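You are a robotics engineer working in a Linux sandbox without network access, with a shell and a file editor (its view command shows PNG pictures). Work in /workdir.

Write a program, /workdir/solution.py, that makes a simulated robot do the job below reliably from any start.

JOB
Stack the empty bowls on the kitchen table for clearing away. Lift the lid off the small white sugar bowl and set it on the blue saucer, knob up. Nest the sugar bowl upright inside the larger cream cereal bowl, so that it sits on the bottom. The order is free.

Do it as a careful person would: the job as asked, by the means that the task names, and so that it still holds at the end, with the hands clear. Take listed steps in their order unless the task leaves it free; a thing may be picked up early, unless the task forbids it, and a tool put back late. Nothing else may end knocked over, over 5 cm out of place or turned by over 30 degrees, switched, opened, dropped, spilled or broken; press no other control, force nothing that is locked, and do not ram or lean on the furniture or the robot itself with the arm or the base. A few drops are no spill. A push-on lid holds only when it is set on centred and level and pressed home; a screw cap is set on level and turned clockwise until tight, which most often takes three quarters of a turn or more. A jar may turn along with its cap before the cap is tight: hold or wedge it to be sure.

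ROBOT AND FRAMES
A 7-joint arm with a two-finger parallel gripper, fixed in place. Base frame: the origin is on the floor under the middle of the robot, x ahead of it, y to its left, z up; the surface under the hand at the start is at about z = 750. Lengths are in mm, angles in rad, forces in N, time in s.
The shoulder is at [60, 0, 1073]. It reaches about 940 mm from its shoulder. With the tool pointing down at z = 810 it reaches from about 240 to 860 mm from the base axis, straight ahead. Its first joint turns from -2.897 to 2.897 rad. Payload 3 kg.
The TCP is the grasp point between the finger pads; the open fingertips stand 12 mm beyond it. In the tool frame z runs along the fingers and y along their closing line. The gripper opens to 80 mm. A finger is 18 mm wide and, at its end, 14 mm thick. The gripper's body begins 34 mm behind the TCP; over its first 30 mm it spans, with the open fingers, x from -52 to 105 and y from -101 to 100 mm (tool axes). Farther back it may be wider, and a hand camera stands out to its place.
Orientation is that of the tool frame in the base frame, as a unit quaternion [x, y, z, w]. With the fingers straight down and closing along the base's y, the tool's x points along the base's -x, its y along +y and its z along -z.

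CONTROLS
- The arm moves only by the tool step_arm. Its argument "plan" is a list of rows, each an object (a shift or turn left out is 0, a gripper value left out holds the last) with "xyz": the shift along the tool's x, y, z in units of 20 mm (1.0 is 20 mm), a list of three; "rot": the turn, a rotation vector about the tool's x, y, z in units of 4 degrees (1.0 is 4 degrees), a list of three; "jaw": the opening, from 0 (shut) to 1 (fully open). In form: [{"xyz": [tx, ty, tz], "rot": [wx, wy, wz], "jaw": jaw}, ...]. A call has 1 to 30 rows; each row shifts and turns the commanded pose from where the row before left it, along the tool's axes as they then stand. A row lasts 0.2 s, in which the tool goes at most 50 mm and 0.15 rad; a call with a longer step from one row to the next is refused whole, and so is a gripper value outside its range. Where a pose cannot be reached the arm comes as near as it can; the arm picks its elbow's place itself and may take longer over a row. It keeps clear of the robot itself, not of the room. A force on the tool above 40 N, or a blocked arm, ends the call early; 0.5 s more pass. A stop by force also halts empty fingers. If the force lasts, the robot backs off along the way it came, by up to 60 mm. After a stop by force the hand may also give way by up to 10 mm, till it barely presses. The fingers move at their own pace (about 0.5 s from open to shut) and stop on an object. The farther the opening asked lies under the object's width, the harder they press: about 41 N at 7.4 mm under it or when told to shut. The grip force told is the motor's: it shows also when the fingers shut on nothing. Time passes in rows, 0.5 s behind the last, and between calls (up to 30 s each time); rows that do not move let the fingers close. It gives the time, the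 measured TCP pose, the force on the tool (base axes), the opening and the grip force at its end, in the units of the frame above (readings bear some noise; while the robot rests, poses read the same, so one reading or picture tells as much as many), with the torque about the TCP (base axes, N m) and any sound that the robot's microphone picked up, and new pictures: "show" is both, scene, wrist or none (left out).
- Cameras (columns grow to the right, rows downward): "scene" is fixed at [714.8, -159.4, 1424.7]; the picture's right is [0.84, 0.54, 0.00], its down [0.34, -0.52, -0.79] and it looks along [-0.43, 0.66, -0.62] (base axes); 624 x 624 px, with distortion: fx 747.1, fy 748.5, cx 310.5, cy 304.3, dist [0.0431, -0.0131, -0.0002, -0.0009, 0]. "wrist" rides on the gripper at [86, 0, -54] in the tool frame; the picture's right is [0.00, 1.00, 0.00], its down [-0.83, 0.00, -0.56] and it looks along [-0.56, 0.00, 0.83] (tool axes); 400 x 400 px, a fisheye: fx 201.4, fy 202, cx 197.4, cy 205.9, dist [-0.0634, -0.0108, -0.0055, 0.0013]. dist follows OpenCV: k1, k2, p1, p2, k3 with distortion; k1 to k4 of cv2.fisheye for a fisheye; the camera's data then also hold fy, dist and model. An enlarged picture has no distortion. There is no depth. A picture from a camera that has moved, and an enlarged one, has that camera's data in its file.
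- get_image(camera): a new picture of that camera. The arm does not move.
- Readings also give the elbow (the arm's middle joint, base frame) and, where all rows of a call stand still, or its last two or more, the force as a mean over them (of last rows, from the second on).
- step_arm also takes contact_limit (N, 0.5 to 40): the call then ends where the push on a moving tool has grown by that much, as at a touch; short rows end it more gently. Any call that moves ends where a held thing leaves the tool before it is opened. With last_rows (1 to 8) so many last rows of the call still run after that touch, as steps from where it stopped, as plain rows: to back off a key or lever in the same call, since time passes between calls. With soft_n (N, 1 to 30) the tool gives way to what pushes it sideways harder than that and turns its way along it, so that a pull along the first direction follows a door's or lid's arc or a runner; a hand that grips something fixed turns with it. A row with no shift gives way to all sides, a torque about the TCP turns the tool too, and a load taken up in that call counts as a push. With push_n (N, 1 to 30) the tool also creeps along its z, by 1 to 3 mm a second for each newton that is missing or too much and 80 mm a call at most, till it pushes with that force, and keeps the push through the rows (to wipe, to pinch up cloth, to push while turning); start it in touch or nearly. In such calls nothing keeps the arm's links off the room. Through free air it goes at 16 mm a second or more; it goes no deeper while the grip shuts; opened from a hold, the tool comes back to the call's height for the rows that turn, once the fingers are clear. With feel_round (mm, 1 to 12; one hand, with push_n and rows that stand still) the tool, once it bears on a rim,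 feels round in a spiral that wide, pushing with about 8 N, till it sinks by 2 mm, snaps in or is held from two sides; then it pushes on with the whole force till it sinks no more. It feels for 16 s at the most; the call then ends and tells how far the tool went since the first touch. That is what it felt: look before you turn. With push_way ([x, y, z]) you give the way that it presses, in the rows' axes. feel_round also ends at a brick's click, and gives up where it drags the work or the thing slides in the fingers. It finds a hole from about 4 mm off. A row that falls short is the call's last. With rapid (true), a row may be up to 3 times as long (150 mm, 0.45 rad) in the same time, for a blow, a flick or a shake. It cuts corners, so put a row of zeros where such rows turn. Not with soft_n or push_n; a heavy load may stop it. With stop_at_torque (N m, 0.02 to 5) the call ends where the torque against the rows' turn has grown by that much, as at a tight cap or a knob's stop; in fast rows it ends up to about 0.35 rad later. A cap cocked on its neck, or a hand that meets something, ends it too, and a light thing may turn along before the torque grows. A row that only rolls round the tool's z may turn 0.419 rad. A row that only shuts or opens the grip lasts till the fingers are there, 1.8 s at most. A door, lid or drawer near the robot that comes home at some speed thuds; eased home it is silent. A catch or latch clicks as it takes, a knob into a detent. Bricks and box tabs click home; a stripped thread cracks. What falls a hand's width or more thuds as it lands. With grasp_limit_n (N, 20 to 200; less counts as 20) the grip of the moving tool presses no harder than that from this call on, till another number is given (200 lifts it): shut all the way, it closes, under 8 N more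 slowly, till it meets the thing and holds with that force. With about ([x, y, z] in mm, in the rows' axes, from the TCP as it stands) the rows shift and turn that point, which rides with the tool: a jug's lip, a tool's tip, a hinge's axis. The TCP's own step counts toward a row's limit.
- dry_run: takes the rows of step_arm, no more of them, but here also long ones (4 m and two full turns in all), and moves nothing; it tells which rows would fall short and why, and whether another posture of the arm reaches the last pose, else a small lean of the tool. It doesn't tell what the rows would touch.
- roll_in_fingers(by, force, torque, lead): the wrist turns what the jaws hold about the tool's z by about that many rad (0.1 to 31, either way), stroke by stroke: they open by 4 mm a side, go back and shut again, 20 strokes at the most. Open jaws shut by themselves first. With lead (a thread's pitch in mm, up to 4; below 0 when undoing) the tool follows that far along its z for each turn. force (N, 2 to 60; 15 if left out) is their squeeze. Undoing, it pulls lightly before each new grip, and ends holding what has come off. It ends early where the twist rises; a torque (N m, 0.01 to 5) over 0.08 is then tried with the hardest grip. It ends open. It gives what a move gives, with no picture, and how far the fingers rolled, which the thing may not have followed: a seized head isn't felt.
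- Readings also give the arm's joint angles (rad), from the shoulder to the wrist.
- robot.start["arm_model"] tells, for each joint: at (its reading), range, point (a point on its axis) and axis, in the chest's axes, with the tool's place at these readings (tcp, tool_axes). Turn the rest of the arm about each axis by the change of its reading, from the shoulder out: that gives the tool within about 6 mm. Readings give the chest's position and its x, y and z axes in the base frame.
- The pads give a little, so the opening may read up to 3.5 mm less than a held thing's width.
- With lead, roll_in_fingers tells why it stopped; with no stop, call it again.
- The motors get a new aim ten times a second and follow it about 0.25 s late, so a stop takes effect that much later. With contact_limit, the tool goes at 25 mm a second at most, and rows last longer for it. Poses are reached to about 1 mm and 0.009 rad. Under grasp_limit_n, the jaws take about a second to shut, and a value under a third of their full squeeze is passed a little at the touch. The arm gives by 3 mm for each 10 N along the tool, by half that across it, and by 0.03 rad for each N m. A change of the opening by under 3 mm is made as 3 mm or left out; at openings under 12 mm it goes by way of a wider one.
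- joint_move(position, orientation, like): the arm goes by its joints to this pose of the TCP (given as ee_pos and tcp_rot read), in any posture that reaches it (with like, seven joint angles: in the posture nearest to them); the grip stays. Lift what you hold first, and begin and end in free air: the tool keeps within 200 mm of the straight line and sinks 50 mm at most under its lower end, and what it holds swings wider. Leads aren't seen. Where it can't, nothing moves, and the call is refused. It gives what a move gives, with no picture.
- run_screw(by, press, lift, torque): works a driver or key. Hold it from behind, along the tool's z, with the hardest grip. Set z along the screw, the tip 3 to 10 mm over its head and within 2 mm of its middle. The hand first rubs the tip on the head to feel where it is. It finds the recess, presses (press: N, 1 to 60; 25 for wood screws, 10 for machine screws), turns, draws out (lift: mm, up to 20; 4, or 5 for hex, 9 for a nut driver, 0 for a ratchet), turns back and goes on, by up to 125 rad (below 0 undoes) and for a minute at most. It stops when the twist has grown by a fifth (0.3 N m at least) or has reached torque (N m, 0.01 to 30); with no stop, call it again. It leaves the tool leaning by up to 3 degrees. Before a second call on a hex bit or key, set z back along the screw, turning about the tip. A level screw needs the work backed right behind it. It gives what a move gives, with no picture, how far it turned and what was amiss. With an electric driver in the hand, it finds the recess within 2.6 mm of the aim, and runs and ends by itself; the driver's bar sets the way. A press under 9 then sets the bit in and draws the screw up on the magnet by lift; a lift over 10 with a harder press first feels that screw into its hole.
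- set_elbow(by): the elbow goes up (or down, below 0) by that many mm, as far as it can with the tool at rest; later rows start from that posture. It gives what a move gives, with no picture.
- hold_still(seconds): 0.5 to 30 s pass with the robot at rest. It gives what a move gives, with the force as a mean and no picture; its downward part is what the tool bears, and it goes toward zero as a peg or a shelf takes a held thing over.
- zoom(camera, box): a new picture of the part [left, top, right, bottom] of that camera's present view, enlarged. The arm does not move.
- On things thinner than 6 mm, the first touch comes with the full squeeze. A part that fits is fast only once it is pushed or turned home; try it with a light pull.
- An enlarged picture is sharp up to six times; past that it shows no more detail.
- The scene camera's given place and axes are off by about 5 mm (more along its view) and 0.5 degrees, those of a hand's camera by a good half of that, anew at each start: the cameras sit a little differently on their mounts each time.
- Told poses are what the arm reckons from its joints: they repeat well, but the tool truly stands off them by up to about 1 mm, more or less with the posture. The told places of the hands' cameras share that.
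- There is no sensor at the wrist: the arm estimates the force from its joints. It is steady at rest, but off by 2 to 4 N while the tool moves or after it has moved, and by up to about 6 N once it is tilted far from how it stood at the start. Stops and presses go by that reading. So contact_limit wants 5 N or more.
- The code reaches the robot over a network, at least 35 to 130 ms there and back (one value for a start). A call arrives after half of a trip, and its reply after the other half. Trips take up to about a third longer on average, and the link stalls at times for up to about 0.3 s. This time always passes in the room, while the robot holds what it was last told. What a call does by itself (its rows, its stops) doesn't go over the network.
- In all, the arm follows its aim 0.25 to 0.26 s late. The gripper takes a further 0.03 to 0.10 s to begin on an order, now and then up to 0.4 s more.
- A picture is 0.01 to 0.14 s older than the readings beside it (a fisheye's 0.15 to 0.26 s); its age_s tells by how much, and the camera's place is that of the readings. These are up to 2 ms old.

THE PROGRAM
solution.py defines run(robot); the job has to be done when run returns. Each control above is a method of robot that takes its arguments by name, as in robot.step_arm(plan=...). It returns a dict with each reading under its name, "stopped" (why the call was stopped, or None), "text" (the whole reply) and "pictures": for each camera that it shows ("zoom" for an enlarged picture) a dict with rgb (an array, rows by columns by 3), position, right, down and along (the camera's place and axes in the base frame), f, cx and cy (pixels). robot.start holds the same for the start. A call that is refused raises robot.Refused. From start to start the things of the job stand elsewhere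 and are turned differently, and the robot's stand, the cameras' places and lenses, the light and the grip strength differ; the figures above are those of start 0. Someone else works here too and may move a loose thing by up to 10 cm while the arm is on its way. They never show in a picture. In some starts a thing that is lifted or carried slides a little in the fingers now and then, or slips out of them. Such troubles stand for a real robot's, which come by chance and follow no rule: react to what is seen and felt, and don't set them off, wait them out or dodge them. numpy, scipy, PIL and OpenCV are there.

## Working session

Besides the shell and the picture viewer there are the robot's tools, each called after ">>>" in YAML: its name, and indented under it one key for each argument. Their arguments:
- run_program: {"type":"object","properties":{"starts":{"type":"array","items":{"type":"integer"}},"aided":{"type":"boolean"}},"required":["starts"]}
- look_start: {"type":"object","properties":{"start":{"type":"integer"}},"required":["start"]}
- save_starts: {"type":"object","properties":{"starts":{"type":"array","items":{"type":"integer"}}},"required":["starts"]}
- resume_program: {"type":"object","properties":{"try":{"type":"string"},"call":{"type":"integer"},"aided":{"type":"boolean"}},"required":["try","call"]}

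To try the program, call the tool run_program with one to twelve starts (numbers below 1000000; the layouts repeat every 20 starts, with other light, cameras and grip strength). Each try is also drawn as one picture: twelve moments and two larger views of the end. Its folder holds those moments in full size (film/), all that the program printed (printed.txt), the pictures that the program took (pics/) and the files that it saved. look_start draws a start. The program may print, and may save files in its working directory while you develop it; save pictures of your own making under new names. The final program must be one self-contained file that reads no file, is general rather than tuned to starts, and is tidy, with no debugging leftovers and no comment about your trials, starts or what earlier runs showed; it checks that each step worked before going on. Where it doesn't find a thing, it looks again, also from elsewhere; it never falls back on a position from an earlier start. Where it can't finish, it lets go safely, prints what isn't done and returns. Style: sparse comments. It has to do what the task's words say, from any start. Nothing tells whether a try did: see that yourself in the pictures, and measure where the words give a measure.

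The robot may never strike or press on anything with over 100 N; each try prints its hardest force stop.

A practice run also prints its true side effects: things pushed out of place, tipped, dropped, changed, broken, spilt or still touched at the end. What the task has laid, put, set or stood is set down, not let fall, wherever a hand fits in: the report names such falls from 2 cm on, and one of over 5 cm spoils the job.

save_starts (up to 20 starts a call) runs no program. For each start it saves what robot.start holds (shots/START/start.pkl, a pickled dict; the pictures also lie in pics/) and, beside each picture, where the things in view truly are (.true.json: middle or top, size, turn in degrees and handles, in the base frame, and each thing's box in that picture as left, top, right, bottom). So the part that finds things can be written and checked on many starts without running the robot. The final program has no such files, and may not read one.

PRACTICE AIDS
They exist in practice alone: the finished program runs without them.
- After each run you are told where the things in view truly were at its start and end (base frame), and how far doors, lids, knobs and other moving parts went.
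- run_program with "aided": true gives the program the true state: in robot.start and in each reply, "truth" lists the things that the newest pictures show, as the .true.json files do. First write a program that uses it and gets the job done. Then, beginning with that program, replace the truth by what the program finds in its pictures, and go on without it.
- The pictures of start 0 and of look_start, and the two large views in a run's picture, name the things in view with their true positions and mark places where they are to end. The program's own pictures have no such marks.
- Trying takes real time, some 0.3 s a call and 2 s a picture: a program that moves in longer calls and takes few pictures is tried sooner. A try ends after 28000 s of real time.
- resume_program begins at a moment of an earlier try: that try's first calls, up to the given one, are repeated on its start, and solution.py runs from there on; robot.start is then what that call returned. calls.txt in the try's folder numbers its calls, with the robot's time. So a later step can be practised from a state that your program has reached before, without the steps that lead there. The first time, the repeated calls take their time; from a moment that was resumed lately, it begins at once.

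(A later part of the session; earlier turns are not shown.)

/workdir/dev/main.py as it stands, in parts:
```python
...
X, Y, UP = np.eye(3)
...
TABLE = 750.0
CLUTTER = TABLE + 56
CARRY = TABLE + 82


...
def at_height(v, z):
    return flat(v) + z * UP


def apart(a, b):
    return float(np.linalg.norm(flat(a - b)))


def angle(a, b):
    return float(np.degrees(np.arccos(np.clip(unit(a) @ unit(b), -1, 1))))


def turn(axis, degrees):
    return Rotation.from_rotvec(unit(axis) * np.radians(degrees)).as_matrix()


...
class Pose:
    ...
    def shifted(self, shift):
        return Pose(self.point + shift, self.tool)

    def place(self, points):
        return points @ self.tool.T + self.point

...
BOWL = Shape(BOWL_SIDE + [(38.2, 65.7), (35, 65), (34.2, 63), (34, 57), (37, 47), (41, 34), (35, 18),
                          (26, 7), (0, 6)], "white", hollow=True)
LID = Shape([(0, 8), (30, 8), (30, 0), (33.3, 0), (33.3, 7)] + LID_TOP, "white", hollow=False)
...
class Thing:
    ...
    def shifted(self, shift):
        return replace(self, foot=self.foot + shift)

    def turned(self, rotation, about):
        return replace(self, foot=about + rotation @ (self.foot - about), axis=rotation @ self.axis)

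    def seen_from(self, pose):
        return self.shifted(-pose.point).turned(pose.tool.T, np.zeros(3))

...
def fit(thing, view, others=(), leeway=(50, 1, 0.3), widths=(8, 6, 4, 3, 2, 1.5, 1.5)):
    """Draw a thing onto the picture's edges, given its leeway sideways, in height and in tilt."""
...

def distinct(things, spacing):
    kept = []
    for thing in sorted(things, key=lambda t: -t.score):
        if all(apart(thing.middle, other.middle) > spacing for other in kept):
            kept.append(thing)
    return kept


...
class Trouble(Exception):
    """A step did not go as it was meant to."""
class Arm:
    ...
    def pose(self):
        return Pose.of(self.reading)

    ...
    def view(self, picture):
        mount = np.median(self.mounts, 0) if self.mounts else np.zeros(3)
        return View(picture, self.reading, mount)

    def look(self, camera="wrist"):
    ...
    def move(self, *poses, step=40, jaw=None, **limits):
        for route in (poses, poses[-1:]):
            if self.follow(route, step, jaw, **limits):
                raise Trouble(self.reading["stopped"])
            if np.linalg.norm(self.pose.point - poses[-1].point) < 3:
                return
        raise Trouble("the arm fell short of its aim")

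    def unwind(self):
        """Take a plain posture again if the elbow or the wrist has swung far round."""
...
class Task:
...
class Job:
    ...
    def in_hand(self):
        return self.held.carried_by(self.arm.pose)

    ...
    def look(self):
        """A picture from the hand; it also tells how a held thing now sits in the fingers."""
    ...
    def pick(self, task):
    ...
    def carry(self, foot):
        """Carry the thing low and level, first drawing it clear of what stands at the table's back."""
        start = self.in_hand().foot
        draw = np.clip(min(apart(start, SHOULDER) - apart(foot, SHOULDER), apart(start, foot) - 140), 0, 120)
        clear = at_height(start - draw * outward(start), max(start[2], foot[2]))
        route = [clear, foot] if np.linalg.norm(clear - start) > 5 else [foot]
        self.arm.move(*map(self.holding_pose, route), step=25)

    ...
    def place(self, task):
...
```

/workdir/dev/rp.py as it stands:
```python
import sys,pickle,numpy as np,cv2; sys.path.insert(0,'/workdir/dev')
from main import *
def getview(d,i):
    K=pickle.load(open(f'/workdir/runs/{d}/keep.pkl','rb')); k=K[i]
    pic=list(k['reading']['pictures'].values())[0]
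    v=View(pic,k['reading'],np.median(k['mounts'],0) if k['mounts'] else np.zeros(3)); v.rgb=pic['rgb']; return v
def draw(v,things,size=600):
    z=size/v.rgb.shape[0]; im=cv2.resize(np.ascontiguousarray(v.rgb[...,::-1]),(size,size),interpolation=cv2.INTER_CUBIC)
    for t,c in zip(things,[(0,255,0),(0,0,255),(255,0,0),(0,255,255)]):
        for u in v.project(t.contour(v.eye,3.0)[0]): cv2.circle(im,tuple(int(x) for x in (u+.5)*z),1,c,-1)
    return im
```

```bash
cd /workdir && cat dev/main.py | sed -n '421,$p'; cat dev/wrap.py; cat dev/build.sh; cat /tmp/t8.py
```

```text
            kept.append(thing)
    return kept


def search(pattern, view, half):
    """Likely places for the pattern, shifted sideways by up to half, best first."""
    glaze, found = view.glaze[pattern.shape.glaze], []
    for tile in square(half - 50, 100):
        thing = pattern.shifted(tile)
        if apart(thing.foot, SHOULDER) > 1020:
            continue
        shifts, face = square(47.5, 5), thing.face(view.eye)[::2]
        spots = face + shifts[:, None]
        seen = view.shows(spots)
        share = (view.sample(glaze, spots) * seen).sum(1) / np.maximum(seen.sum(1), 0.4 * len(face) + 1e-6)
        shifts, share = shifts[share > 0.3], share[share > 0.3]
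        if not len(shifts):
            continue
        points, normals, outer = thing.contour(view.eye, thing.shape.radius / 7)
        spots, reach = points + shifts[:, None], max(4.0, 2 * view.pixel(thing.middle))
        seen = view.shows(spots)
        drop = view.sample(glaze, spots - reach * normals) - view.sample(glaze, spots + reach * normals)
        edge = (view.edge(spots, normals, reach) + 0.3 * drop * outer) * seen
        score = edge.sum(1) / np.maximum(seen.sum(1), 0.6 * len(points)) * ramp(share, 0.1, 0.7)
        found += [replace(thing.shifted(shifts[k]), score=score[k]) for k in np.argsort(-score)[:8]]
    return distinct(found, 15)


def recognise(name, view, near, half, others=()):
    """The named thing's possible places around a point, best first; it may stand level or askew."""
    def rated(thing, trust=1.0):
        return replace(thing, score=trust * thing.score * surface_match(thing, view, others))

    found = []
    for shape, height in LOOKS[name]:
        guesses = search(Thing(shape, at_height(near, TABLE + height), UP), view, half)
        found += [rated(fit(guess, view, others)) for guess in guesses[:4]]
    loose = [thing for thing in found if thing.shape in (LID, BOWL) and view.fisheye]
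    for level in sorted(loose, key=lambda t: -t.score)[:3]:
        for axis in [UP, *ring(5)]:
            askew = fit(level.turned(turn(axis, 20), level.middle), view, others, leeway=(50, 20, 15))
            if askew.foot[2] > TABLE - 6:
                found.append(rated(askew, 0.93))
    return distinct(found, 50)


# --------------------------------------------------------------------- arm

class Trouble(Exception):
    """A step did not go as it was meant to."""


class Arm:
    def __init__(self, robot):
        self.robot, self.reading, self.mounts = robot, robot.start, []

    @property
    def pose(self):
        return Pose.of(self.reading)

    @property
    def width(self):
        return self.reading["gripper_width"]

    def view(self, picture):
        mount = np.median(self.mounts, 0) if self.mounts else np.zeros(3)
        return View(picture, self.reading, mount)

    def look(self, camera="wrist"):
        reply = self.robot.get_image(camera=camera)
        self.reading, picture = {**self.reading, **reply}, reply["pictures"][camera]
        if camera == "wrist" and self.width > 78 and len(self.mounts) < 5:
            mount = camera_mount(View(picture, self.reading, np.zeros(3)))
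            if mount is not None:
                self.mounts.append(mount)
        return self.view(picture)

    def jaw(self, width):
        self.reading = self.robot.step_arm(plan=[{"jaw": min(width / 80, 1.0)}])

    def follow(self, poses, step, jaw=None, **limits):
        """Go straight from pose to pose; tell whether the arm was stopped on the way."""
        rows, start = [], self.pose
        for end in poses:
            shift, spin = end.point - start.point, start.turn_to(end)
            count = int(max(1, np.ceil(np.linalg.norm(shift) / step), np.ceil(np.linalg.norm(spin) / 6)))
            for i in range(count):
                tool = start.tool @ turn(spin, np.linalg.norm(spin) * i / count)
                rows.append({"xyz": (shift @ tool / count / 20).tolist(), "rot": (spin / count / 4).tolist()})
            start = end
        if jaw is not None:
            rows[0]["jaw"] = jaw / 80
        for i in range(0, len(rows), 30):
            self.reading = self.robot.step_arm(plan=rows[i:i + 30], **limits)
            if self.reading["stopped"]:
                return True
        return False

    def move(self, *poses, step=40, jaw=None, **limits):
        for route in (poses, poses[-1:]):
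            if self.follow(route, step, jaw, **limits):
                raise Trouble(self.reading["stopped"])
            if np.linalg.norm(self.pose.point - poses[-1].point) < 3:
                return
        raise Trouble("the arm fell short of its aim")

    def unwind(self):
        """Take a plain posture again if the elbow or the wrist has swung far round."""
        joints = self.reading["joint angles"]
        if abs(joints[2]) < 1.2 and abs(joints[4]) < 1.6:
            return
        pose, out = self.pose, outward(self.pose.point)
        self.follow([Pose(at_height(pose.point, max(pose.point[2], TABLE + 200)), pose.tool)], 30)
        end = at_height(SHOULDER + 450 * out, TABLE + 240)
        self.reading = self.robot.joint_move(
            position=end.tolist(), orientation=Rotation.from_matrix(hand_down(end)).as_quat().tolist(),
            like=[float(np.arctan2(out[1], out[0])), 0, 0, 2.5, 0, 0.65, 0])


HAND_BODY = np.vstack([lattice(np.linspace(-30, 30, 7), np.linspace(-101, 101, 21), [-34]),
                       lattice(np.linspace(40, 105, 7), np.linspace(-24, 24, 5), [-40]), [[-52, 0, -64]]])
FINGER = np.vstack([lattice([-9, 0, 9], [0, 14], [12, 4, -4, -12]), lattice([-10, 10], [4, 26], [-22])])


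def hand_down(point):
    """The tool upright over a point, with its camera toward the robot."""
    out = outward(point)
    return np.stack([-out, np.cross(UP, out), -UP], 1)


def way_out(pose, axis):
    """The direction nearest to an axis that runs along the pads' faces."""
    closing = pose.tool[:, 1]
    return unit(axis - (axis @ closing) * closing)


def strain(pose, opening, things, gripped=None, wall=None):
    """How awkward a pose is: in reach, in twist and lean, and in how near the hand comes to anything."""
    z = pose.tool[:, 2]
    flange = pose.point - 207 * z - SHOULDER
    wrist = flange - 88 * unit(flange - (flange @ z) * z)
    twist = angle(flat(-pose.tool[:, 0]), outward(pose.point))
    cost = 3 * max(0, np.linalg.norm(wrist) - 703) + max(0, 315 - np.linalg.norm(flat(wrist))) / 3
    cost += twist / 10 + max(0, twist - 80) + angle(z, -UP) / 3
    body, finger = pose.place(HAND_BODY), FINGER + opening / 2 * Y
    hand = np.vstack([body, pose.place(finger), pose.place(finger * [1, -1, 1])])
    gaps = [hand[:, 2].min() - TABLE] + [t.distance(hand) for t in things if apart(t.foot, pose.point) < 220]
    if gripped is not None:
        gaps.append(gripped.distance(body))
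    cost += sum(4 * max(0, 6 - gap) for gap in gaps) + max(0, CLUTTER - body[:, 2].min()) / 2
    if wall is not None:
        cost += max(0, (hand @ wall[0]).max() - wall[1] + 10) / 2
    return cost


# --------------------------------------------------------------------- job

@dataclass(frozen=True)
class Task:
    name: str
    shape: Shape
    goal: str
    floor: float       # height of the goal's inner bottom
    depth: float       # the grip's depth under the top
    radius: float      # its distance from the axis
    roll: float        # its slope, in degrees
    opening: float
    widths: tuple      # what the jaws read while they hold it
    tolerance: float


TASKS = (Task("lid", LID, "saucer", 6, 5.5, 0, 0, 48, (11, 23), 14),
         Task("sugar bowl", BOWL, "cereal bowl", 8, 10.7, 38.5, 9, 28, (1.5, 11), 10))


def grips(task, thing):
    """The tool's poses on a thing: for each way to hold it, a list of its turns about the thing's axis."""
    tools = [align(UP, thing.axis) @ turn(UP, twist) @ hand_down(thing.foot) for twist in range(-90, 91, 15)]
    for side in (1, -1) if task.radius else (1,):
        for lean in range(-15, 43, 3):
            yield [Pose(thing.top - task.depth * thing.axis + side * task.radius * tool[:, 1],
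                        tool @ turn(X, -side * task.roll) @ turn(Y, -lean)) for tool in tools]


class Job:
    def __init__(self, robot):
        self.arm, self.refused = Arm(robot), robot.Refused
        self.first_views = [self.arm.view(picture) for picture in robot.start["pictures"].values()]
        self.known, self.wall = {}, None
        self.held = self.origin = None
        self.undone = list(TASKS)

    def run(self):
        tries, placed = dict.fromkeys(TASKS, 0), set()
        while task := next((t for t in self.undone if tries[t] < 6), None):
            try:
                if task in placed and self.in_place(task):
                    self.undone.remove(task)
                    continue
                self.undone = [task] + [t for t in TASKS if t is not task]
                placed.discard(task)
                self.locate(task.goal)
                self.pick(task)
                self.place(task)
                placed.add(task)
            except (Trouble, self.refused) as trouble:
                print(f"{task.name}: {trouble}")
                self.recover(task)
            tries[task] += 1
        self.arm.follow([self.arm.pose.shifted(60 * UP)], 30)

    def others(self, name):
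        return [thing for key, thing in self.known.items() if key != name]

    def in_hand(self):
        return self.held.carried_by(self.arm.pose)

    # Finding things

    def look(self):
        """A picture from the hand; it also tells how a held thing now sits in the fingers."""
        view = self.arm.look()
        if self.held is not None:
            if self.arm.width < 1.5:
                raise Trouble("it slipped out of the fingers")
            thing, hand = self.in_hand(), view.hand
            swings = [thing.turned(turn(hand.tool[:, 1], a), hand.point) for a in (0, -12, 12, -25, 25)]
            fits = [fit(swing, view, (), (5, 5, 10), (5, 4, 3, 2, 1.5, 1)) for swing in swings]
            best = max(fits, key=lambda t: t.score - 0.003 * angle(t.axis, thing.axis))
            if best.score > 0.5:
                self.held = best.seen_from(hand)
        return view

    def spot(self, name, view, near, half):
        others = self.others(name) + ([] if self.held is None else [self.in_hand()])
        found = recognise(name, view, near, half, others)
        return found[0] if found and found[0].score > 0.62 else None

    def hover(self, point, height):
        """Bring the hand camera, or the held thing, over a point."""
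        if self.held is not None:
            self.carry(at_height(point, CARRY))
            return
        self.arm.unwind()
        start, route = self.arm.pose.point, []
        reach = np.clip(apart(point, SHOULDER) - 70, 410, 750)
        end = at_height(SHOULDER + reach * outward(point), TABLE + height)
        if angle(outward(start), outward(end)) > 40:
            bend = SHOULDER + unit(outward(start) + outward(end)) * (apart(start, SHOULDER) + reach) / 2
            route.append(Pose(at_height(bend, max(start[2], end[2])), hand_down(bend)))
        self.arm.move(*route, Pose(end, hand_down(end)), jaw=80)

    def wide_views(self):
        yield self.first_views
        middle = np.mean([thing.foot for thing in self.known.values()] or [self.first_views[0].hand.point], 0)
        for bearing in (0, 30, -30):
            self.hover(SHOULDER + 500 * turn(UP, bearing) @ outward(middle), 340)
            yield [self.look(), self.arm.look("scene")]

    def guesses(self, name):
        """Places to look at, each with the heights to look from: high first where the place is unknown."""
        if name in self.known:
            last = self.known[name].foot
            yield last, (180,)
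            if self.held is not None:
                yield last + 70 * outward(last), (180,)
                return
        for views in self.wide_views():
            found = [thing for view in views for thing in recognise(name, view, 400 * X, 800)]
            for thing in distinct(found, 60)[:3]:
                if thing.score > 0.45:
                    yield thing.foot, (260, 180)

    def locate(self, name):
        for point, heights in self.guesses(name):
            for count, height in enumerate(heights + (180, 180), 1):
                self.hover(point, height)
                view = self.look()
                thing = self.spot(name, view, point, 150)
                if thing is None:
                    break
                if count >= len(heights) and apart(thing.foot, point) < 25:
                    self.known[name] = thing
                    return view
                point = thing.foot
        raise Trouble(f"the {name} was not found")

    def in_place(self, task):
        view = self.locate(task.goal)
        goal = self.known[task.goal]
        thing = self.spot(task.name, view, goal.foot, 100)
        if thing is None:
            return False
        self.known[task.name] = thing
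        offset = goal.local(thing.foot) - task.floor * UP
        return np.hypot(*offset[:2]) < task.tolerance and abs(offset[2]) < 8 and angle(thing.axis, goal.axis) < 12

    # Taking up

    def best_grip(self, task, thing):
        """The grip that is handiest both for taking the thing up and for setting it down."""
        now, things, goal = self.arm.pose, self.others(task.name), self.known[task.goal]
        target, options = Thing(task.shape, goal.at(task.floor), goal.axis), []
        for takes, sets in zip(grips(task, thing), grips(task, target)):
            later = min(strain(pose, 17, things, target, self.wall) for pose in sets)
            options += [(strain(pose, task.opening, things, thing, self.wall) + later
                         + np.linalg.norm(now.turn_to(pose)) / 25, pose) for pose in takes]
        return min(options, key=lambda option: option[0])[1]

    def pick(self, task):
        view = self.locate(task.name)
        thing = self.known[task.name]
        self.wall = table_edge(view, thing.foot) or self.wall
        for _ in range(4):
            grip = self.best_grip(task, thing)
            way = way_out(grip, thing.axis)
            above = grip.shifted(way * max(45, TABLE + 110 - grip.point[2]))
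            self.arm.move(above, jaw=task.opening)
            seen = self.spot(task.name, self.look(), thing.foot, 150)
            if seen is None:
                raise Trouble("it is no longer where it was seen")
            shift, swing = seen.top - thing.top, angle(seen.axis, thing.axis)
            thing = self.known[task.name] = seen
            if np.linalg.norm(shift) < 6 and swing < 10:
                break
        else:
            raise Trouble("it does not keep its place")
        self.arm.move(above.shifted(shift), grip.shifted(shift), step=10, contact_limit=8)
        if np.linalg.norm((seen := fit(thing, self.look())).top - thing.top) > 6 or seen.score < 0.45:
            raise Trouble("it is not between the fingers")
        self.arm.jaw(0)
        if not task.widths[0] < self.arm.width < task.widths[1]:
            raise Trouble(f"the fingers shut to {self.arm.width} mm")
        self.origin = Thing(task.shape, thing.top - task.shape.height * thing.axis, thing.axis)
        self.held = self.origin.seen_from(self.arm.pose)
        del self.known[task.name]
        if task.shape is LID and self.origin.foot[2] > TABLE + LID_SEAT - 10:
            self.known["sugar bowl"] = Thing(BOWL, at_height(thing.foot, TABLE), UP)
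        self.arm.move(self.arm.pose.shifted(UP * max(30, TABLE + 48 - self.origin.foot[2])), step=12)
        self.look()

    # Setting down

    def holding_pose(self, foot, axis=UP):
        """The handiest pose of the tool that holds the thing on that foot and axis."""
        now = self.arm.pose
        level = align(now.tool @ self.held.axis, axis) @ now.tool
        tools = {spin: turn(axis, spin) @ level for spin in range(-120, 121, 10)}
        poses = {spin: Pose(foot - tool @ self.held.foot, tool) for spin, tool in tools.items()}
        things = list(self.known.values())
        return poses[min(poses, key=lambda spin: strain(poses[spin], 17, things, wall=self.wall) + abs(spin) / 25)]

    def carry(self, foot):
        """Carry the thing low and level, first drawing it clear of what stands at the table's back."""
        start = self.in_hand().foot
        draw = np.clip(min(apart(start, SHOULDER) - apart(foot, SHOULDER), apart(start, foot) - 140), 0, 120)
        clear = at_height(start - draw * outward(start), max(start[2], foot[2]))
        route = [clear, foot] if np.linalg.norm(clear - start) > 5 else [foot]
        self.arm.move(*map(self.holding_pose, route), step=25)

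    def lower(self, foot, axis):
        """Lower the thing till it bears; tell how far over that foot it then stands."""
        pose = self.holding_pose(foot, axis)
        self.arm.move(pose.shifted(10 * UP), step=10, contact_limit=8)
        if not self.arm.follow([pose.shifted(-16 * UP)], 3, contact_limit=5.5):
            raise Trouble("nothing bears it")
        if self.arm.width < 1.5:
            raise Trouble("it slipped out of the fingers")
        return self.in_hand().foot[2] - foot[2]

    def place(self, task):
        for _ in range(3):
            self.locate(task.goal)
            goal = self.known[task.goal]
            foot = goal.at(task.floor)
            pose = self.holding_pose(foot, goal.axis)
            self.arm.move(pose.shifted((CARRY - foot[2]) * UP), pose.shifted(28 * UP), step=15)
            seen = fit(goal, self.look(), [self.in_hand()])
            if apart(seen.foot, goal.foot) < 8 and seen.score > 0.55 and self.lower(foot, goal.axis) < 6:
                self.let_go(task)
                return
        raise Trouble(f"it does not go down on the {task.goal}")

    def let_go(self, task):
        if self.held is not None:
            self.known[task.name], self.held = self.in_hand(), None
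        if self.arm.reading["finger_force"] > 5:
            self.arm.jaw(self.arm.width + 11)
        pose = self.arm.pose
        clear = pose.shifted(30 * way_out(pose, UP))
        self.arm.follow([clear, Pose(at_height(clear.point, max(clear.point[2], TABLE + 130)), pose.tool)], 12)

    def recover(self, task):
        """Put back what is still held, then open and draw the hand up."""
        if self.held is not None and self.arm.width > 1.5:
            try:
                self.carry(at_height(self.origin.foot, CARRY))
                self.lower(self.origin.foot, self.origin.axis)
            except (Trouble, self.refused):
                if self.arm.width > 1.5:
                    drop = self.in_hand().foot[2] - TABLE + 10
                    self.arm.follow([self.arm.pose.shifted(-drop * UP)], 4, contact_limit=6)
        self.let_go(task)


def run(robot):
    job = Job(robot)
    try:
        job.run()
    except (Trouble, robot.Refused) as trouble:
        print(f"Stopped: {trouble}")
    for task in job.undone:
        print(f"Not done: the {task.name} is not set on the bottom of the {task.goal}.")


# ---- development log
import pickle as _pk, traceback as _tb
_L = open("notes.txt", "w"); _KEEP = []
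def _n(*a):
    print(*a, file=_L); _L.flush()
def _f(t):
    if t is None: return None
    nm = [k for k, v in globals().items() if v is t.shape][0]
    return f"{nm} foot {np.round(t.foot, 1)} tilt {angle(t.axis, UP):.1f} sc {t.score:.2f}"
def _wrap(cls, name, show):
    old = getattr(cls, name)
    def new(self, *a, **k):
        r = old(self, *a, **k); s = show(self, a, k, r)
        if s: _n(name, s)
        return r
    setattr(cls, name, new)
def _rel(p):
    return f"twist {angle(flat(-p.tool[:, 0]), outward(p.point)):.0f} lean {angle(p.tool[:, 2], -UP):.0f}"
_wrap(Arm, "follow", lambda s, a, k, r: f"{np.round(a[0][-1].point)} {_rel(s.pose)} err {np.round(s.pose.point - a[0][-1].point, 1)} w {s.width} F {s.reading['force']} t {s.reading['time']} {(s.reading['stopped'] or '')[:70]}")
_wrap(Arm, "jaw", lambda s, a, k, r: f"{a} w {s.width} f {s.reading['finger_force']} F {s.reading['force']}")
def _keep(s, a, k, r):
    _KEEP.append(dict(reading={**s.reading}, mounts=list(s.mounts))); return f"#{len(_KEEP) - 1} {a} mounts {len(s.mounts)} {np.round(s.mounts[-1], 1) if s.mounts else ''}"
_wrap(Arm, "look", _keep)
_wrap(Job, "look", lambda s, a, k, r: s.held is not None and f"held {_f(s.in_hand())} rel {np.round(s.held.foot, 1)}")
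_wrap(Job, "spot", lambda s, a, k, r: f"{a[0]} {_f(r)}")
_wrap(Job, "in_place", lambda s, a, k, r: f"{a[0].name} {r}")
_wrap(Job, "lower", lambda s, a, k, r: f"{r:.1f} {_rel(s.arm.pose)} {s.arm.reading['joint angles']}")
_wrap(Job, "best_grip", lambda s, a, k, r: f"{_rel(r)} wall {s.wall} strain {strain(r, a[0].opening, s.others(a[0].name), a[1], s.wall):.1f}")
_wrap(Job, "recover", lambda s, a, k, r: "done")
_ju = Arm.unwind
def _unw(s):
    j = s.reading["joint angles"]; t = s.reading["time"]; _ju(s)
    if s.reading["time"] != t: _n("unwind", j, s.reading["joint angles"])
Arm.unwind = _unw
_run = run
def run(robot):
    try: _run(robot)
    except Exception: _n(_tb.format_exc()); raise
    finally: _pk.dump(_KEEP, open("keep.pkl", "wb"))
#!/bin/bash
cd /workdir; cat dev/main.py "$@" > solution.py; python3 -c "import solution"
import sys; sys.path.insert(0,'/workdir/dev')
from rp import *; from data import foot, load
from collections import defaultdict
np.set_printoptions(precision=1,suppress=True,floatmode='fixed',sign=' ')
M=pickle.load(open('/tmp/mounts.pkl','rb')); R=defaultdict(list)
def view(e): return View(e['pic'],dict(ee_pos=e['p'],tcp_rot=Rotation.from_matrix(e['R']).as_quat(),gripper_width=e['w']),M[e['run']])
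def old(th,v):
    h=v.hand; fits=[fit(th.turned(turn(h.tool[:,1],a),h.point),v,(),(5,5,10),(5,4,3,2,1.5,1)) for a in (0,-12,12,-25,25)]
    return max(fits,key=lambda t:t.score-0.003*angle(t.axis,th.axis))
def single(th,v,lee=(5,5,10)): return fit(th,v,(),lee,(5,4,3,2,1.5,1))
def new(th,v,lee=(3,3,4)):
    h=v.hand; best=single(th,v,lee); F=[]
    for slide in (0,9,18):
        for ax,a in [(0,0),(0,15),(0,-15),(1,20),(1,-20)]:
            F.append(fit(th.shifted(slide*h.tool[:,2]).turned(turn(h.tool[:,ax],a),h.point),v,(),(6,6,12),(7,5,4,3,2,1.5,1)))
    b=max(F,key=lambda t:t.score); R['gain'].append([b.score-best.score,0,0,0,0])
    return b if b.score>best.score+0.08 else best
S={}
for e in load('runs/00[45]*'):
    g=e['tag']
    if g not in('atlid','atbowl','lidup','lidover','lidlow','bowlup','bowlover','bowllow'): continue
    name,sh=('sugar bowl lid',LID) if 'lid' in g else ('sugar bowl',BOWL); v=view(e); x=e['t'][name]
    for k,f in (('old',old),('single',single),('new',new)):
        if g.startswith('at'): S[k]=Thing(sh,foot(x)+[1,-.5,0],UP).seen_from(v.hand); continue
        t=f(S[k].carried_by(v.hand),v); S[k]=t.seen_from(v.hand)
        R[g+' '+k].append([*(t.at(x['centre'][2]-foot(x)[2])-x['centre']),angle(t.axis,UP)-x['tilt'],t.score])
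for k,a in R.items():
    a=np.array(a); print(f'{k:16s} mean',a[:,:4].mean(0),'sd',a[:,:4].std(0),'max',np.abs(a[:,:4]).max(0),'score %.2f %.2f'%(a[:,4].min(),np.median(a[:,4])))
print(np.sort(np.array(R['gain'])[:,0])[-12:]*100)
```

```bash
cd /workdir && cp dev/main.py dev/main_v1.py && python3 - <<'E'
s=open('dev/main.py').read()
def rep(a,b):
    global s
    assert s.count(a)==1,a
    s=s.replace(a,b)
rep('''CLUTTER = TABLE + 56
CARRY = TABLE + 82
''','''CLUTTER = TABLE + 56
''')
rep('''def distinct(things, spacing):''','''def fit_held(thing, view):
    """Fit a thing that may have slid or swung in the fingers."""
    hand = view.hand
    kept = fit(thing, view, leeway=(3, 3, 4), widths=(5, 4, 3, 2, 1.5, 1))
    swings = [turn(hand.tool[:, k], a) for k, a in ((0, 0), (0, 15), (0, -15), (1, 20), (1, -20))]
    guesses = [thing.shifted(slide * hand.tool[:, 2]).turned(swing, hand.point)
               for slide in (0, 9, 18) for swing in swings]
    slid = max((fit(guess, view, leeway=(6, 6, 12), widths=(7, 5, 4, 3, 2, 1.5, 1)) for guess in guesses),
               key=lambda t: t.score)
    return slid if slid.score > kept.score + 0.08 else kept


def distinct(things, spacing):''')
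rep('''            thing, hand = self.in_hand(), view.hand
            swings = [thing.turned(turn(hand.tool[:, 1], a), hand.point) for a in (0, -12, 12, -25, 25)]
            fits = [fit(swing, view, (), (5, 5, 10), (5, 4, 3, 2, 1.5, 1)) for swing in swings]
            best = max(fits, key=lambda t: t.score - 0.003 * angle(t.axis, thing.axis))
            if best.score > 0.5:
                self.held = best.seen_from(hand)
        return view
''','''            thing = fit_held(self.in_hand(), view)
            if thing.score < 0.55:
                raise Trouble("it no longer hangs as it was gripped")
            self.held = thing.seen_from(view.hand)
        return view
''')
rep('''            self.carry(at_height(point, CARRY))
            return
        self.arm.unwind()''','''            self.carry(point)
            return
        self.arm.unwind()''')
rep('''    floor: float       # height of the goal's inner bottom
''','''    floor: float       # height of the goal's inner bottom
    carry: float       # height over the table at which it travels
''')
rep('''TASKS = (Task("lid", LID, "saucer", 6, 5.5, 0, 0, 48, (11, 23), 14),
         Task("sugar bowl", BOWL, "cereal bowl", 8, 10.7, 38.5, 9, 28, (1.5, 11), 10))''',
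'''TASKS = (Task("lid", LID, "saucer", 6, 82, 5.5, 0, 0, 48, (11, 23), 14),
         Task("sugar bowl", BOWL, "cereal bowl", 8, 96, 10.7, 38.5, 9, 28, (1.5, 11), 10))''')
rep('''        self.held = self.origin = None
''','''        self.task = self.held = self.origin = None
''')
rep('''        while task := next((t for t in self.undone if tries[t] < 6), None):
            try:''','''        while task := next((t for t in self.undone if tries[t] < 8), None):
            self.task = task
            try:''')
rep('''                self.pick(task)
                self.place(task)''','''                if self.pick(task) > 12 and tries[task] < 3:
                    raise Trouble("it has slid in the fingers")
                self.place(task)''')
rep('''    def pick(self, task):
''','''    def pick(self, task):
        """Grip and lift the thing; tell how far it has slid in the fingers by then."""
''')
rep('''        self.held = self.origin.seen_from(self.arm.pose)
''','''        self.held = gripped = self.origin.seen_from(self.arm.pose)
''')
rep('''step=12)
        self.look()
''','''step=12)
        self.look()
        return np.linalg.norm(self.held.foot - gripped.foot)
''')
rep('''    def carry(self, foot):
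        """Carry the thing low and level, first drawing it clear of what stands at the table's back."""
        start = self.in_hand().foot
''','''    def carry(self, point):
        """Carry the thing low and level, first drawing it clear of what stands at the table's back."""
        start, foot = self.in_hand().foot, at_height(point, TABLE + self.task.carry)
''')
rep('''self.arm.move(*map(self.holding_pose, route), step=25)''','''self.arm.move(*map(self.holding_pose, route), step=22)''')
rep('''        self.arm.move(pose.shifted(10 * UP), step=10, contact_limit=8)
''','''        self.arm.move(pose.shifted(max(self.in_hand().foot[2] - foot[2], 10) * UP), step=10, contact_limit=8)
''')
rep('''pose.shifted((CARRY - foot[2]) * UP), pose.shifted(28 * UP), step=15)''','''pose.shifted((TABLE + task.carry - foot[2]) * UP), pose.shifted(28 * UP), step=15)''')
rep('''                self.carry(at_height(self.origin.foot, CARRY))
                self.lower''','''                if apart(self.in_hand().foot, self.origin.foot) > 40:
                    self.carry(self.origin.foot)
                self.lower''')
open('dev/main.py','w').write(s)
E
dev/build.sh dev/wrap.py; cat dev/summ.py
```

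```text
import sys,glob,re
for d in sorted(sum((glob.glob(p) for p in sys.argv[1:]),[])):
    out=[]; 
    for l in open(d+'/notes.txt'):
        m=re.match(r'spot (.*?) ([A-Z]+) foot .* tilt (\S+) sc (\S+)',l)
        if m: out.append(f"{ {'LIDDED':'D','LID':'l','BOWL':'b','SAUCER':'s','CEREAL':'c'}[m[2]]}{m[4][2:] if m[4][0]=='0' else '99'}"+(f"/{float(m[3]):.0f}°" if float(m[3])>2 else ''))
        elif l.startswith('spot'): out.append('NONE')
        elif l.startswith('best_grip'): w=l.split(); out.append(f"G[{w[2]},{w[4]},{w[-1]}{',nowall' if 'None' in l else ''}]")
        elif l.startswith('look held'): m=re.search(r'tilt (\S+) sc (\S+)',l); out.append(f"h{m[2][2:]}/{float(m[1]):.0f}")
        elif l.startswith('lower'): w=l.split(); out.append(f'v{w[1]}[{w[3]},{w[5]}]')
        elif l.startswith('unwind'): out.append('UNWIND')
        elif l.startswith('recover'): out.append('RECOVER')
        elif l.startswith('in_place') and 'False' in l: out.append('NOTPLACED')
        elif l.startswith('Traceback'): out.append('CRASH')
    print(d.split('/')[-1],' '.join(out))
```

>>> run_program:
  starts: [60,64,65,66,67,68,70,71,73,75,78,79]

```text
start 60: the program ran to its end; ended at 95 s after 51 calls; force stops 0; side effects: none; picture: runs/011_start60/film.png
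truly, at the start (base frame, mm): sugar bowl lid middle [431.0, 686.0, 826.0], turned -15.0 degrees; saucer middle [379.0, 434.0, 760.0], turned 71.0 degrees; sugar bowl middle [431.0, 686.0, 782.0], turned -15.0 degrees; cereal bowl top [540.0, 282.0, 758.0], turned 127.0 degrees; tea towel middle [202.0, 586.0, 753.0], its own corners [[3.0, 549.0, 751.0], [7.0, 547.0, 753.0], [11.0, 552.0, 754.0], [15.0, 555.0, 756.0]], 26% lying open; cereal bowl middle [540.0, 282.0, 784.0], turned 127.0 degrees; bread roll middle [567.0, 529.0, 776.0]
truly, at the end (base frame, mm): sugar bowl lid middle [380.0, 434.0, 774.0], turned -25.0 degrees; saucer middle [379.0, 434.0, 760.0], turned 71.0 degrees; sugar bowl middle [541.0, 283.0, 790.0], turned -45.0 degrees; cereal bowl top [540.0, 282.0, 758.0], turned 127.0 degrees; cereal bowl middle [540.0, 282.0, 784.0], turned 127.0 degrees; tea towel middle [202.0, 586.0, 753.0], its own corners [[3.0, 549.0, 751.0], [7.0, 547.0, 753.0], [11.0, 552.0, 754.0], [15.0, 555.0, 756.0]], 26% lying open; bread roll middle [567.0, 529.0, 776.0]; bread tray middle [616.0, 482.0, 770.0], turned -45.0 degrees; bread roll middle [661.0, 433.0, 778.0]; teaspoon middle [580.0, 128.0, 757.0], turned 45.0 degrees

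start 64: the program ran to its end; ended at 101 s after 52 calls; force stops 0; side effects: none; picture: runs/011_start64/film.png
truly, at the start (base frame, mm): sugar bowl lid middle [431.0, 686.0, 826.0], turned -15.0 degrees; saucer middle [365.0, 426.0, 760.0], turned 4.0 degrees; sugar bowl middle [431.0, 686.0, 782.0], turned -15.0 degrees; cereal bowl top [414.0, 115.0, 758.0], turned 46.0 degrees; cereal bowl middle [414.0, 115.0, 784.0], turned 46.0 degrees
truly, at the end (base frame, mm): sugar bowl lid middle [364.0, 424.0, 774.0], turned -25.0 degrees; saucer middle [365.0, 426.0, 760.0], turned 4.0 degrees; sugar bowl middle [415.0, 116.0, 790.0], turned -45.0 degrees; cereal bowl top [414.0, 115.0, 758.0], turned 46.0 degrees; cereal bowl middle [414.0, 115.0, 784.0], turned 46.0 degrees; tea towel middle [202.0, 586.0, 753.0], its own corners [[3.0, 549.0, 751.0], [7.0, 547.0, 753.0], [11.0, 552.0, 754.0], [15.0, 555.0, 756.0]], 26% lying open; bread roll middle [567.0, 529.0, 776.0]; bread tray middle [616.0, 482.0, 770.0], turned -45.0 degrees; bread roll middle [661.0, 433.0, 778.0]; teaspoon middle [580.0, 128.0, 757.0], turned 45.0 degrees

start 65: the program ran to its end; ended at 142 s after 80 calls; force stops 0; side effects: none; picture: runs/011_start65/film.png
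truly, at the start (base frame, mm): sugar bowl lid middle [396.0, 721.0, 826.0], turned -15.0 degrees; saucer middle [339.0, 495.0, 760.0], turned -45.0 degrees; sugar bowl middle [396.0, 721.0, 782.0], turned -15.0 degrees; cereal bowl top [359.0, 238.0, 758.0], turned 5.0 degrees; cereal bowl middle [359.0, 238.0, 784.0], turned 5.0 degrees; teaspoon middle [544.0, 163.0, 757.0], turned 45.0 degrees
truly, at the end (base frame, mm): sugar bowl lid middle [339.0, 495.0, 774.0], turned -15.0 degrees; saucer middle [339.0, 495.0, 760.0], turned -45.0 degrees; sugar bowl middle [357.0, 240.0, 790.0], turned -53.0 degrees; cereal bowl top [359.0, 238.0, 758.0], turned 5.0 degrees; cereal bowl middle [359.0, 238.0, 784.0], turned 5.0 degrees; tea towel middle [166.0, 621.0, 753.0], its own corners [[-32.0, 584.0, 751.0], [-28.0, 582.0, 753.0], [-24.0, 587.0, 754.0], [-20.0, 591.0, 756.0]], 26% lying open; bread roll middle [532.0, 564.0, 776.0]; bread tray middle [581.0, 518.0, 770.0], turned -45.0 degrees; bread roll middle [626.0, 468.0, 778.0]; teaspoon middle [544.0, 163.0, 757.0], turned 45.0 degrees
sugar bowl: stopped in row 5: the held thing left the tool; the commanded pose is now the measured one
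sugar bowl: it has slid in the fingers

start 66: the program ran to its end; ended at 96 s after 51 calls; force stops 0; side effects: none; picture: runs/011_start66/film.png
truly, at the start (base frame, mm): sugar bowl lid middle [431.0, 686.0, 826.0], turned -15.0 degrees; saucer middle [355.0, 460.0, 760.0], turned -43.0 degrees; sugar bowl middle [431.0, 686.0, 782.0], turned -15.0 degrees; cereal bowl top [339.0, 196.0, 758.0], turned -155.0 degrees; cereal bowl middle [339.0, 196.0, 784.0], turned -155.0 degrees; teaspoon middle [580.0, 127.0, 757.0], turned 45.0 degrees
truly, at the end (base frame, mm): sugar bowl lid middle [356.0, 459.0, 774.0], turned -15.0 degrees; saucer middle [355.0, 460.0, 760.0], turned -43.0 degrees; sugar bowl middle [338.0, 198.0, 790.0], turned -47.0 degrees; cereal bowl top [339.0, 196.0, 758.0], turned -155.0 degrees; cereal bowl middle [339.0, 196.0, 784.0], turned -155.0 degrees; tea towel middle [202.0, 586.0, 753.0], its own corners [[3.0, 549.0, 751.0], [8.0, 547.0, 753.0], [12.0, 552.0, 754.0], [15.0, 555.0, 756.0]], 26% lying open; bread roll middle [567.0, 528.0, 776.0]; bread tray middle [617.0, 482.0, 770.0], turned -45.0 degrees; bread roll middle [661.0, 433.0, 778.0]; teaspoon middle [580.0, 127.0, 757.0], turned 45.0 degrees

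start 67: the program ran to its end; ended at 99 s after 52 calls; force stops 0; side effects: none; picture: runs/011_start67/film.png
truly, at the start (base frame, mm): sugar bowl lid middle [361.0, 757.0, 826.0], turned -15.0 degrees; saucer middle [243.0, 479.0, 760.0], turned 143.0 degrees; sugar bowl middle [361.0, 757.0, 782.0], turned -15.0 degrees; cereal bowl top [344.0, 272.0, 758.0], turned -161.0 degrees; tea towel middle [131.0, 657.0, 753.0], its own corners [[-68.0, 619.0, 751.0], [-63.0, 617.0, 753.0], [-59.0, 623.0, 754.0], [-56.0, 626.0, 756.0]], 26% lying open
truly, at the end (base frame, mm): sugar bowl lid middle [244.0, 479.0, 774.0], turned -8.0 degrees; saucer middle [243.0, 479.0, 760.0], turned 143.0 degrees; sugar bowl middle [346.0, 273.0, 790.0], turned 34.0 degrees; cereal bowl middle [344.0, 272.0, 784.0], turned -161.0 degrees; tea towel middle [131.0, 657.0, 753.0], its own corners [[-68.0, 619.0, 751.0], [-63.0, 617.0, 753.0], [-59.0, 623.0, 754.0], [-56.0, 626.0, 756.0]], 26% lying open; bread roll middle [496.0, 599.0, 776.0]; bread tray middle [546.0, 553.0, 770.0], turned -45.0 degrees; teaspoon middle [509.0, 198.0, 757.0], turned 45.0 degrees; bread roll middle [591.0, 503.0, 778.0]

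start 68: the program ran to its end; ended at 161 s after 86 calls; force stops 0; side effects: none; picture: runs/011_start68/film.png
truly, at the start (base frame, mm): sugar bowl lid middle [740.0, 280.0, 826.0], turned -60.0 degrees; saucer middle [428.0, 170.0, 760.0], turned -94.0 degrees; sugar bowl middle [740.0, 280.0, 782.0], turned -60.0 degrees; cereal bowl top [518.0, -23.0, 758.0], turned 168.0 degrees; lid middle [800.0, -220.0, 960.0], turned -90.0 degrees; cereal bowl middle [518.0, -23.0, 784.0], turned 168.0 degrees; bread roll middle [723.0, -62.0, 778.0]; teaspoon middle [450.0, -220.0, 757.0], turned 0.0 degrees; tumbler middle [667.0, -250.0, 796.0], turned -90.0 degrees; water bottle middle [800.0, -220.0, 856.0], turned -90.0 degrees; bread tray middle [727.0, 5.0, 770.0], turned -90.0 degrees; bread roll middle [724.0, 73.0, 776.0]
truly, at the end (base frame, mm): sugar bowl lid middle [427.0, 170.0, 774.0], turned -60.0 degrees; saucer middle [428.0, 170.0, 760.0], turned -94.0 degrees; sugar bowl middle [521.0, -22.0, 790.0], turned -106.0 degrees; cereal bowl top [518.0, -23.0, 758.0], turned 168.0 degrees; cereal bowl middle [518.0, -23.0, 784.0], turned 168.0 degrees; tea towel middle [507.0, 372.0, 753.0], its own corners [[340.0, 486.0, 751.0], [342.0, 481.0, 753.0], [349.0, 482.0, 754.0], [353.0, 482.0, 756.0]], 26% lying open; bread roll middle [724.0, 61.0, 776.0]; bread tray middle [729.0, -8.0, 770.0], turned -88.0 degrees; bread roll middle [728.0, -74.0, 778.0]
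sugar bowl: stopped in row 8: the held thing left the tool; the commanded pose is now the measured one

start 70: the program ran to its end; ended at 95 s after 51 calls; force stops 0; side effects: none; picture: runs/011_start70/film.png
truly, at the start (base frame, mm): sugar bowl lid middle [396.0, 721.0, 826.0], turned -15.0 degrees; saucer middle [339.0, 495.0, 760.0], turned -45.0 degrees; sugar bowl middle [396.0, 721.0, 782.0], turned -15.0 degrees; cereal bowl top [438.0, 309.0, 758.0], turned 74.0 degrees; cereal bowl middle [438.0, 309.0, 784.0], turned 74.0 degrees; teaspoon middle [544.0, 163.0, 757.0], turned 45.0 degrees
truly, at the end (base frame, mm): sugar bowl lid middle [340.0, 495.0, 774.0], turned -15.0 degrees; saucer middle [339.0, 495.0, 760.0], turned -45.0 degrees; sugar bowl middle [437.0, 309.0, 790.0], turned -44.0 degrees; cereal bowl middle [438.0, 309.0, 784.0], turned 74.0 degrees; tea towel middle [166.0, 621.0, 753.0], its own corners [[-33.0, 584.0, 751.0], [-28.0, 582.0, 753.0], [-24.0, 587.0, 754.0], [-21.0, 591.0, 756.0]], 26% lying open; bread roll middle [531.0, 564.0, 776.0]; bread tray middle [581.0, 518.0, 770.0], turned -45.0 degrees; bread roll middle [626.0, 468.0, 778.0]; teaspoon middle [544.0, 163.0, 757.0], turned 45.0 degrees

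start 71: the program ran to its end; ended at 102 s after 54 calls; force stops 0; side effects: none; picture: runs/011_start71/film.png
truly, at the start (base frame, mm): sugar bowl lid middle [790.0, 230.0, 826.0], turned -60.0 degrees; saucer middle [501.0, 81.0, 760.0], turned 88.0 degrees; sugar bowl middle [790.0, 230.0, 782.0], turned -60.0 degrees; cereal bowl top [367.0, -120.0, 758.0], turned 71.0 degrees; cereal bowl middle [367.0, -120.0, 784.0], turned 71.0 degrees; teaspoon middle [500.0, -270.0, 757.0], turned 0.0 degrees; lid middle [850.0, -270.0, 960.0], turned -90.0 degrees; bread roll middle [773.0, -112.0, 778.0]; tumbler middle [717.0, -300.0, 796.0], turned -90.0 degrees; bread tray middle [777.0, -45.0, 770.0], turned -90.0 degrees; bread roll middle [774.0, 23.0, 776.0]; water bottle middle [850.0, -270.0, 856.0], turned -90.0 degrees
truly, at the end (base frame, mm): sugar bowl lid middle [500.0, 80.0, 774.0], turned -68.0 degrees; saucer middle [501.0, 81.0, 760.0], turned 88.0 degrees; sugar bowl middle [369.0, -122.0, 790.0], turned -109.0 degrees; cereal bowl top [367.0, -120.0, 758.0], turned 71.0 degrees; cereal bowl middle [367.0, -120.0, 784.0], turned 71.0 degrees; tea towel middle [557.0, 322.0, 753.0], its own corners [[390.0, 436.0, 751.0], [392.0, 431.0, 753.0], [399.0, 432.0, 754.0], [403.0, 432.0, 756.0]], 26% lying open; bread roll middle [774.0, 23.0, 776.0]; bread tray middle [777.0, -45.0, 770.0], turned -90.0 degrees; bread roll middle [773.0, -112.0, 778.0]; teaspoon middle [500.0, -270.0, 757.0], turned 0.0 degrees

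start 73: the program ran to its end; ended at 100 s after 52 calls; force stops 0; side effects: none; picture: runs/011_start73/film.png
truly, at the start (base frame, mm): sugar bowl lid middle [431.0, 757.0, 826.0], turned -15.0 degrees; saucer middle [375.0, 530.0, 760.0], turned -45.0 degrees; sugar bowl middle [431.0, 757.0, 782.0], turned -15.0 degrees; cereal bowl top [493.0, 358.0, 758.0], turned -61.0 degrees; cereal bowl middle [493.0, 358.0, 784.0], turned -61.0 degrees; teaspoon middle [580.0, 198.0, 757.0], turned 45.0 degrees
truly, at the end (base frame, mm): sugar bowl lid middle [375.0, 530.0, 774.0], turned -15.0 degrees; saucer middle [375.0, 530.0, 760.0], turned -45.0 degrees; sugar bowl middle [493.0, 358.0, 790.0], turned -35.0 degrees; cereal bowl middle [493.0, 358.0, 784.0], turned -61.0 degrees; tea towel middle [202.0, 657.0, 753.0], its own corners [[3.0, 619.0, 751.0], [7.0, 617.0, 753.0], [11.0, 623.0, 754.0], [15.0, 626.0, 756.0]], 26% lying open; bread roll middle [567.0, 599.0, 776.0]; bread tray middle [616.0, 553.0, 770.0], turned -45.0 degrees; bread roll middle [661.0, 503.0, 778.0]; teaspoon middle [580.0, 198.0, 757.0], turned 45.0 degrees

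start 75: the program ran to its end; ended at 98 s after 51 calls; force stops 0; side effects: none; picture: runs/011_start75/film.png
truly, at the start (base frame, mm): sugar bowl lid middle [396.0, 721.0, 826.0], turned -15.0 degrees; saucer middle [317.0, 444.0, 760.0], turned -143.0 degrees; sugar bowl middle [396.0, 721.0, 782.0], turned -15.0 degrees; cereal bowl top [381.0, 200.0, 758.0], turned 23.0 degrees; tea towel middle [166.0, 621.0, 753.0], its own corners [[-32.0, 584.0, 751.0], [-28.0, 582.0, 753.0], [-24.0, 587.0, 754.0], [-20.0, 591.0, 756.0]], 26% lying open
truly, at the end (base frame, mm): sugar bowl lid middle [317.0, 444.0, 774.0], turned -14.0 degrees; saucer middle [317.0, 444.0, 760.0], turned -143.0 degrees; sugar bowl middle [380.0, 201.0, 790.0], turned -53.0 degrees; cereal bowl top [381.0, 200.0, 758.0], turned 23.0 degrees; cereal bowl middle [381.0, 200.0, 784.0], turned 23.0 degrees; tea towel middle [166.0, 621.0, 753.0], its own corners [[-32.0, 584.0, 751.0], [-28.0, 582.0, 753.0], [-24.0, 587.0, 754.0], [-20.0, 591.0, 756.0]], 26% lying open; bread roll middle [532.0, 564.0, 776.0]; bread tray middle [581.0, 518.0, 770.0], turned -45.0 degrees; bread roll middle [626.0, 468.0, 778.0]; teaspoon middle [544.0, 163.0, 757.0], turned 45.0 degrees

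start 78: the program ran to its end; ended at 98 s after 51 calls; force stops 0; side effects: none; picture: runs/011_start78/film.png
truly, at the start (base frame, mm): sugar bowl lid middle [431.0, 686.0, 826.0], turned -15.0 degrees; saucer middle [380.0, 422.0, 760.0], turned -43.0 degrees; sugar bowl middle [431.0, 686.0, 782.0], turned -15.0 degrees; cereal bowl top [359.0, 208.0, 758.0], turned 135.0 degrees; tea towel middle [202.0, 586.0, 753.0], its own corners [[3.0, 549.0, 751.0], [7.0, 547.0, 753.0], [11.0, 552.0, 754.0], [15.0, 555.0, 756.0]], 26% lying open
truly, at the end (base frame, mm): sugar bowl lid middle [381.0, 421.0, 774.0], turned -25.0 degrees; saucer middle [380.0, 422.0, 760.0], turned -43.0 degrees; sugar bowl middle [359.0, 209.0, 790.0], turned -36.0 degrees; cereal bowl top [359.0, 208.0, 758.0], turned 135.0 degrees; cereal bowl middle [359.0, 208.0, 784.0], turned 135.0 degrees; bread roll middle [567.0, 529.0, 776.0]; tea towel middle [202.0, 586.0, 753.0], its own corners [[3.0, 549.0, 751.0], [7.0, 547.0, 753.0], [11.0, 552.0, 754.0], [15.0, 555.0, 756.0]], 26% lying open; bread tray middle [616.0, 482.0, 770.0], turned -45.0 degrees; bread roll middle [661.0, 433.0, 778.0]; teaspoon middle [580.0, 128.0, 757.0], turned 45.0 degrees

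start 79: the program ran to its end; ended at 104 s after 54 calls; force stops 0; side effects: none; picture: runs/011_start79/film.png
truly, at the start (base frame, mm): sugar bowl lid middle [431.0, 757.0, 826.0], turned -15.0 degrees; saucer middle [305.0, 457.0, 760.0], turned 33.0 degrees; sugar bowl middle [431.0, 757.0, 782.0], turned -15.0 degrees; cereal bowl top [425.0, 206.0, 758.0], turned 137.0 degrees; cereal bowl middle [425.0, 206.0, 784.0], turned 137.0 degrees; teaspoon middle [580.0, 198.0, 757.0], turned 45.0 degrees; lid middle [827.0, 445.0, 960.0], turned -45.0 degrees; bread roll middle [661.0, 503.0, 778.0]
truly, at the end (base frame, mm): sugar bowl lid middle [305.0, 457.0, 774.0], turned -15.0 degrees; saucer middle [305.0, 457.0, 760.0], turned 33.0 degrees; sugar bowl middle [425.0, 204.0, 790.0], turned 34.0 degrees; cereal bowl top [425.0, 206.0, 758.0], turned 136.0 degrees; cereal bowl middle [425.0, 206.0, 784.0], turned 136.0 degrees; tea towel middle [202.0, 657.0, 753.0], its own corners [[3.0, 619.0, 751.0], [8.0, 617.0, 753.0], [12.0, 623.0, 754.0], [15.0, 626.0, 756.0]], 26% lying open; bread roll middle [567.0, 599.0, 776.0]; teaspoon middle [580.0, 198.0, 757.0], turned 45.0 degrees; bread tray middle [617.0, 553.0, 770.0], turned -45.0 degrees
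```

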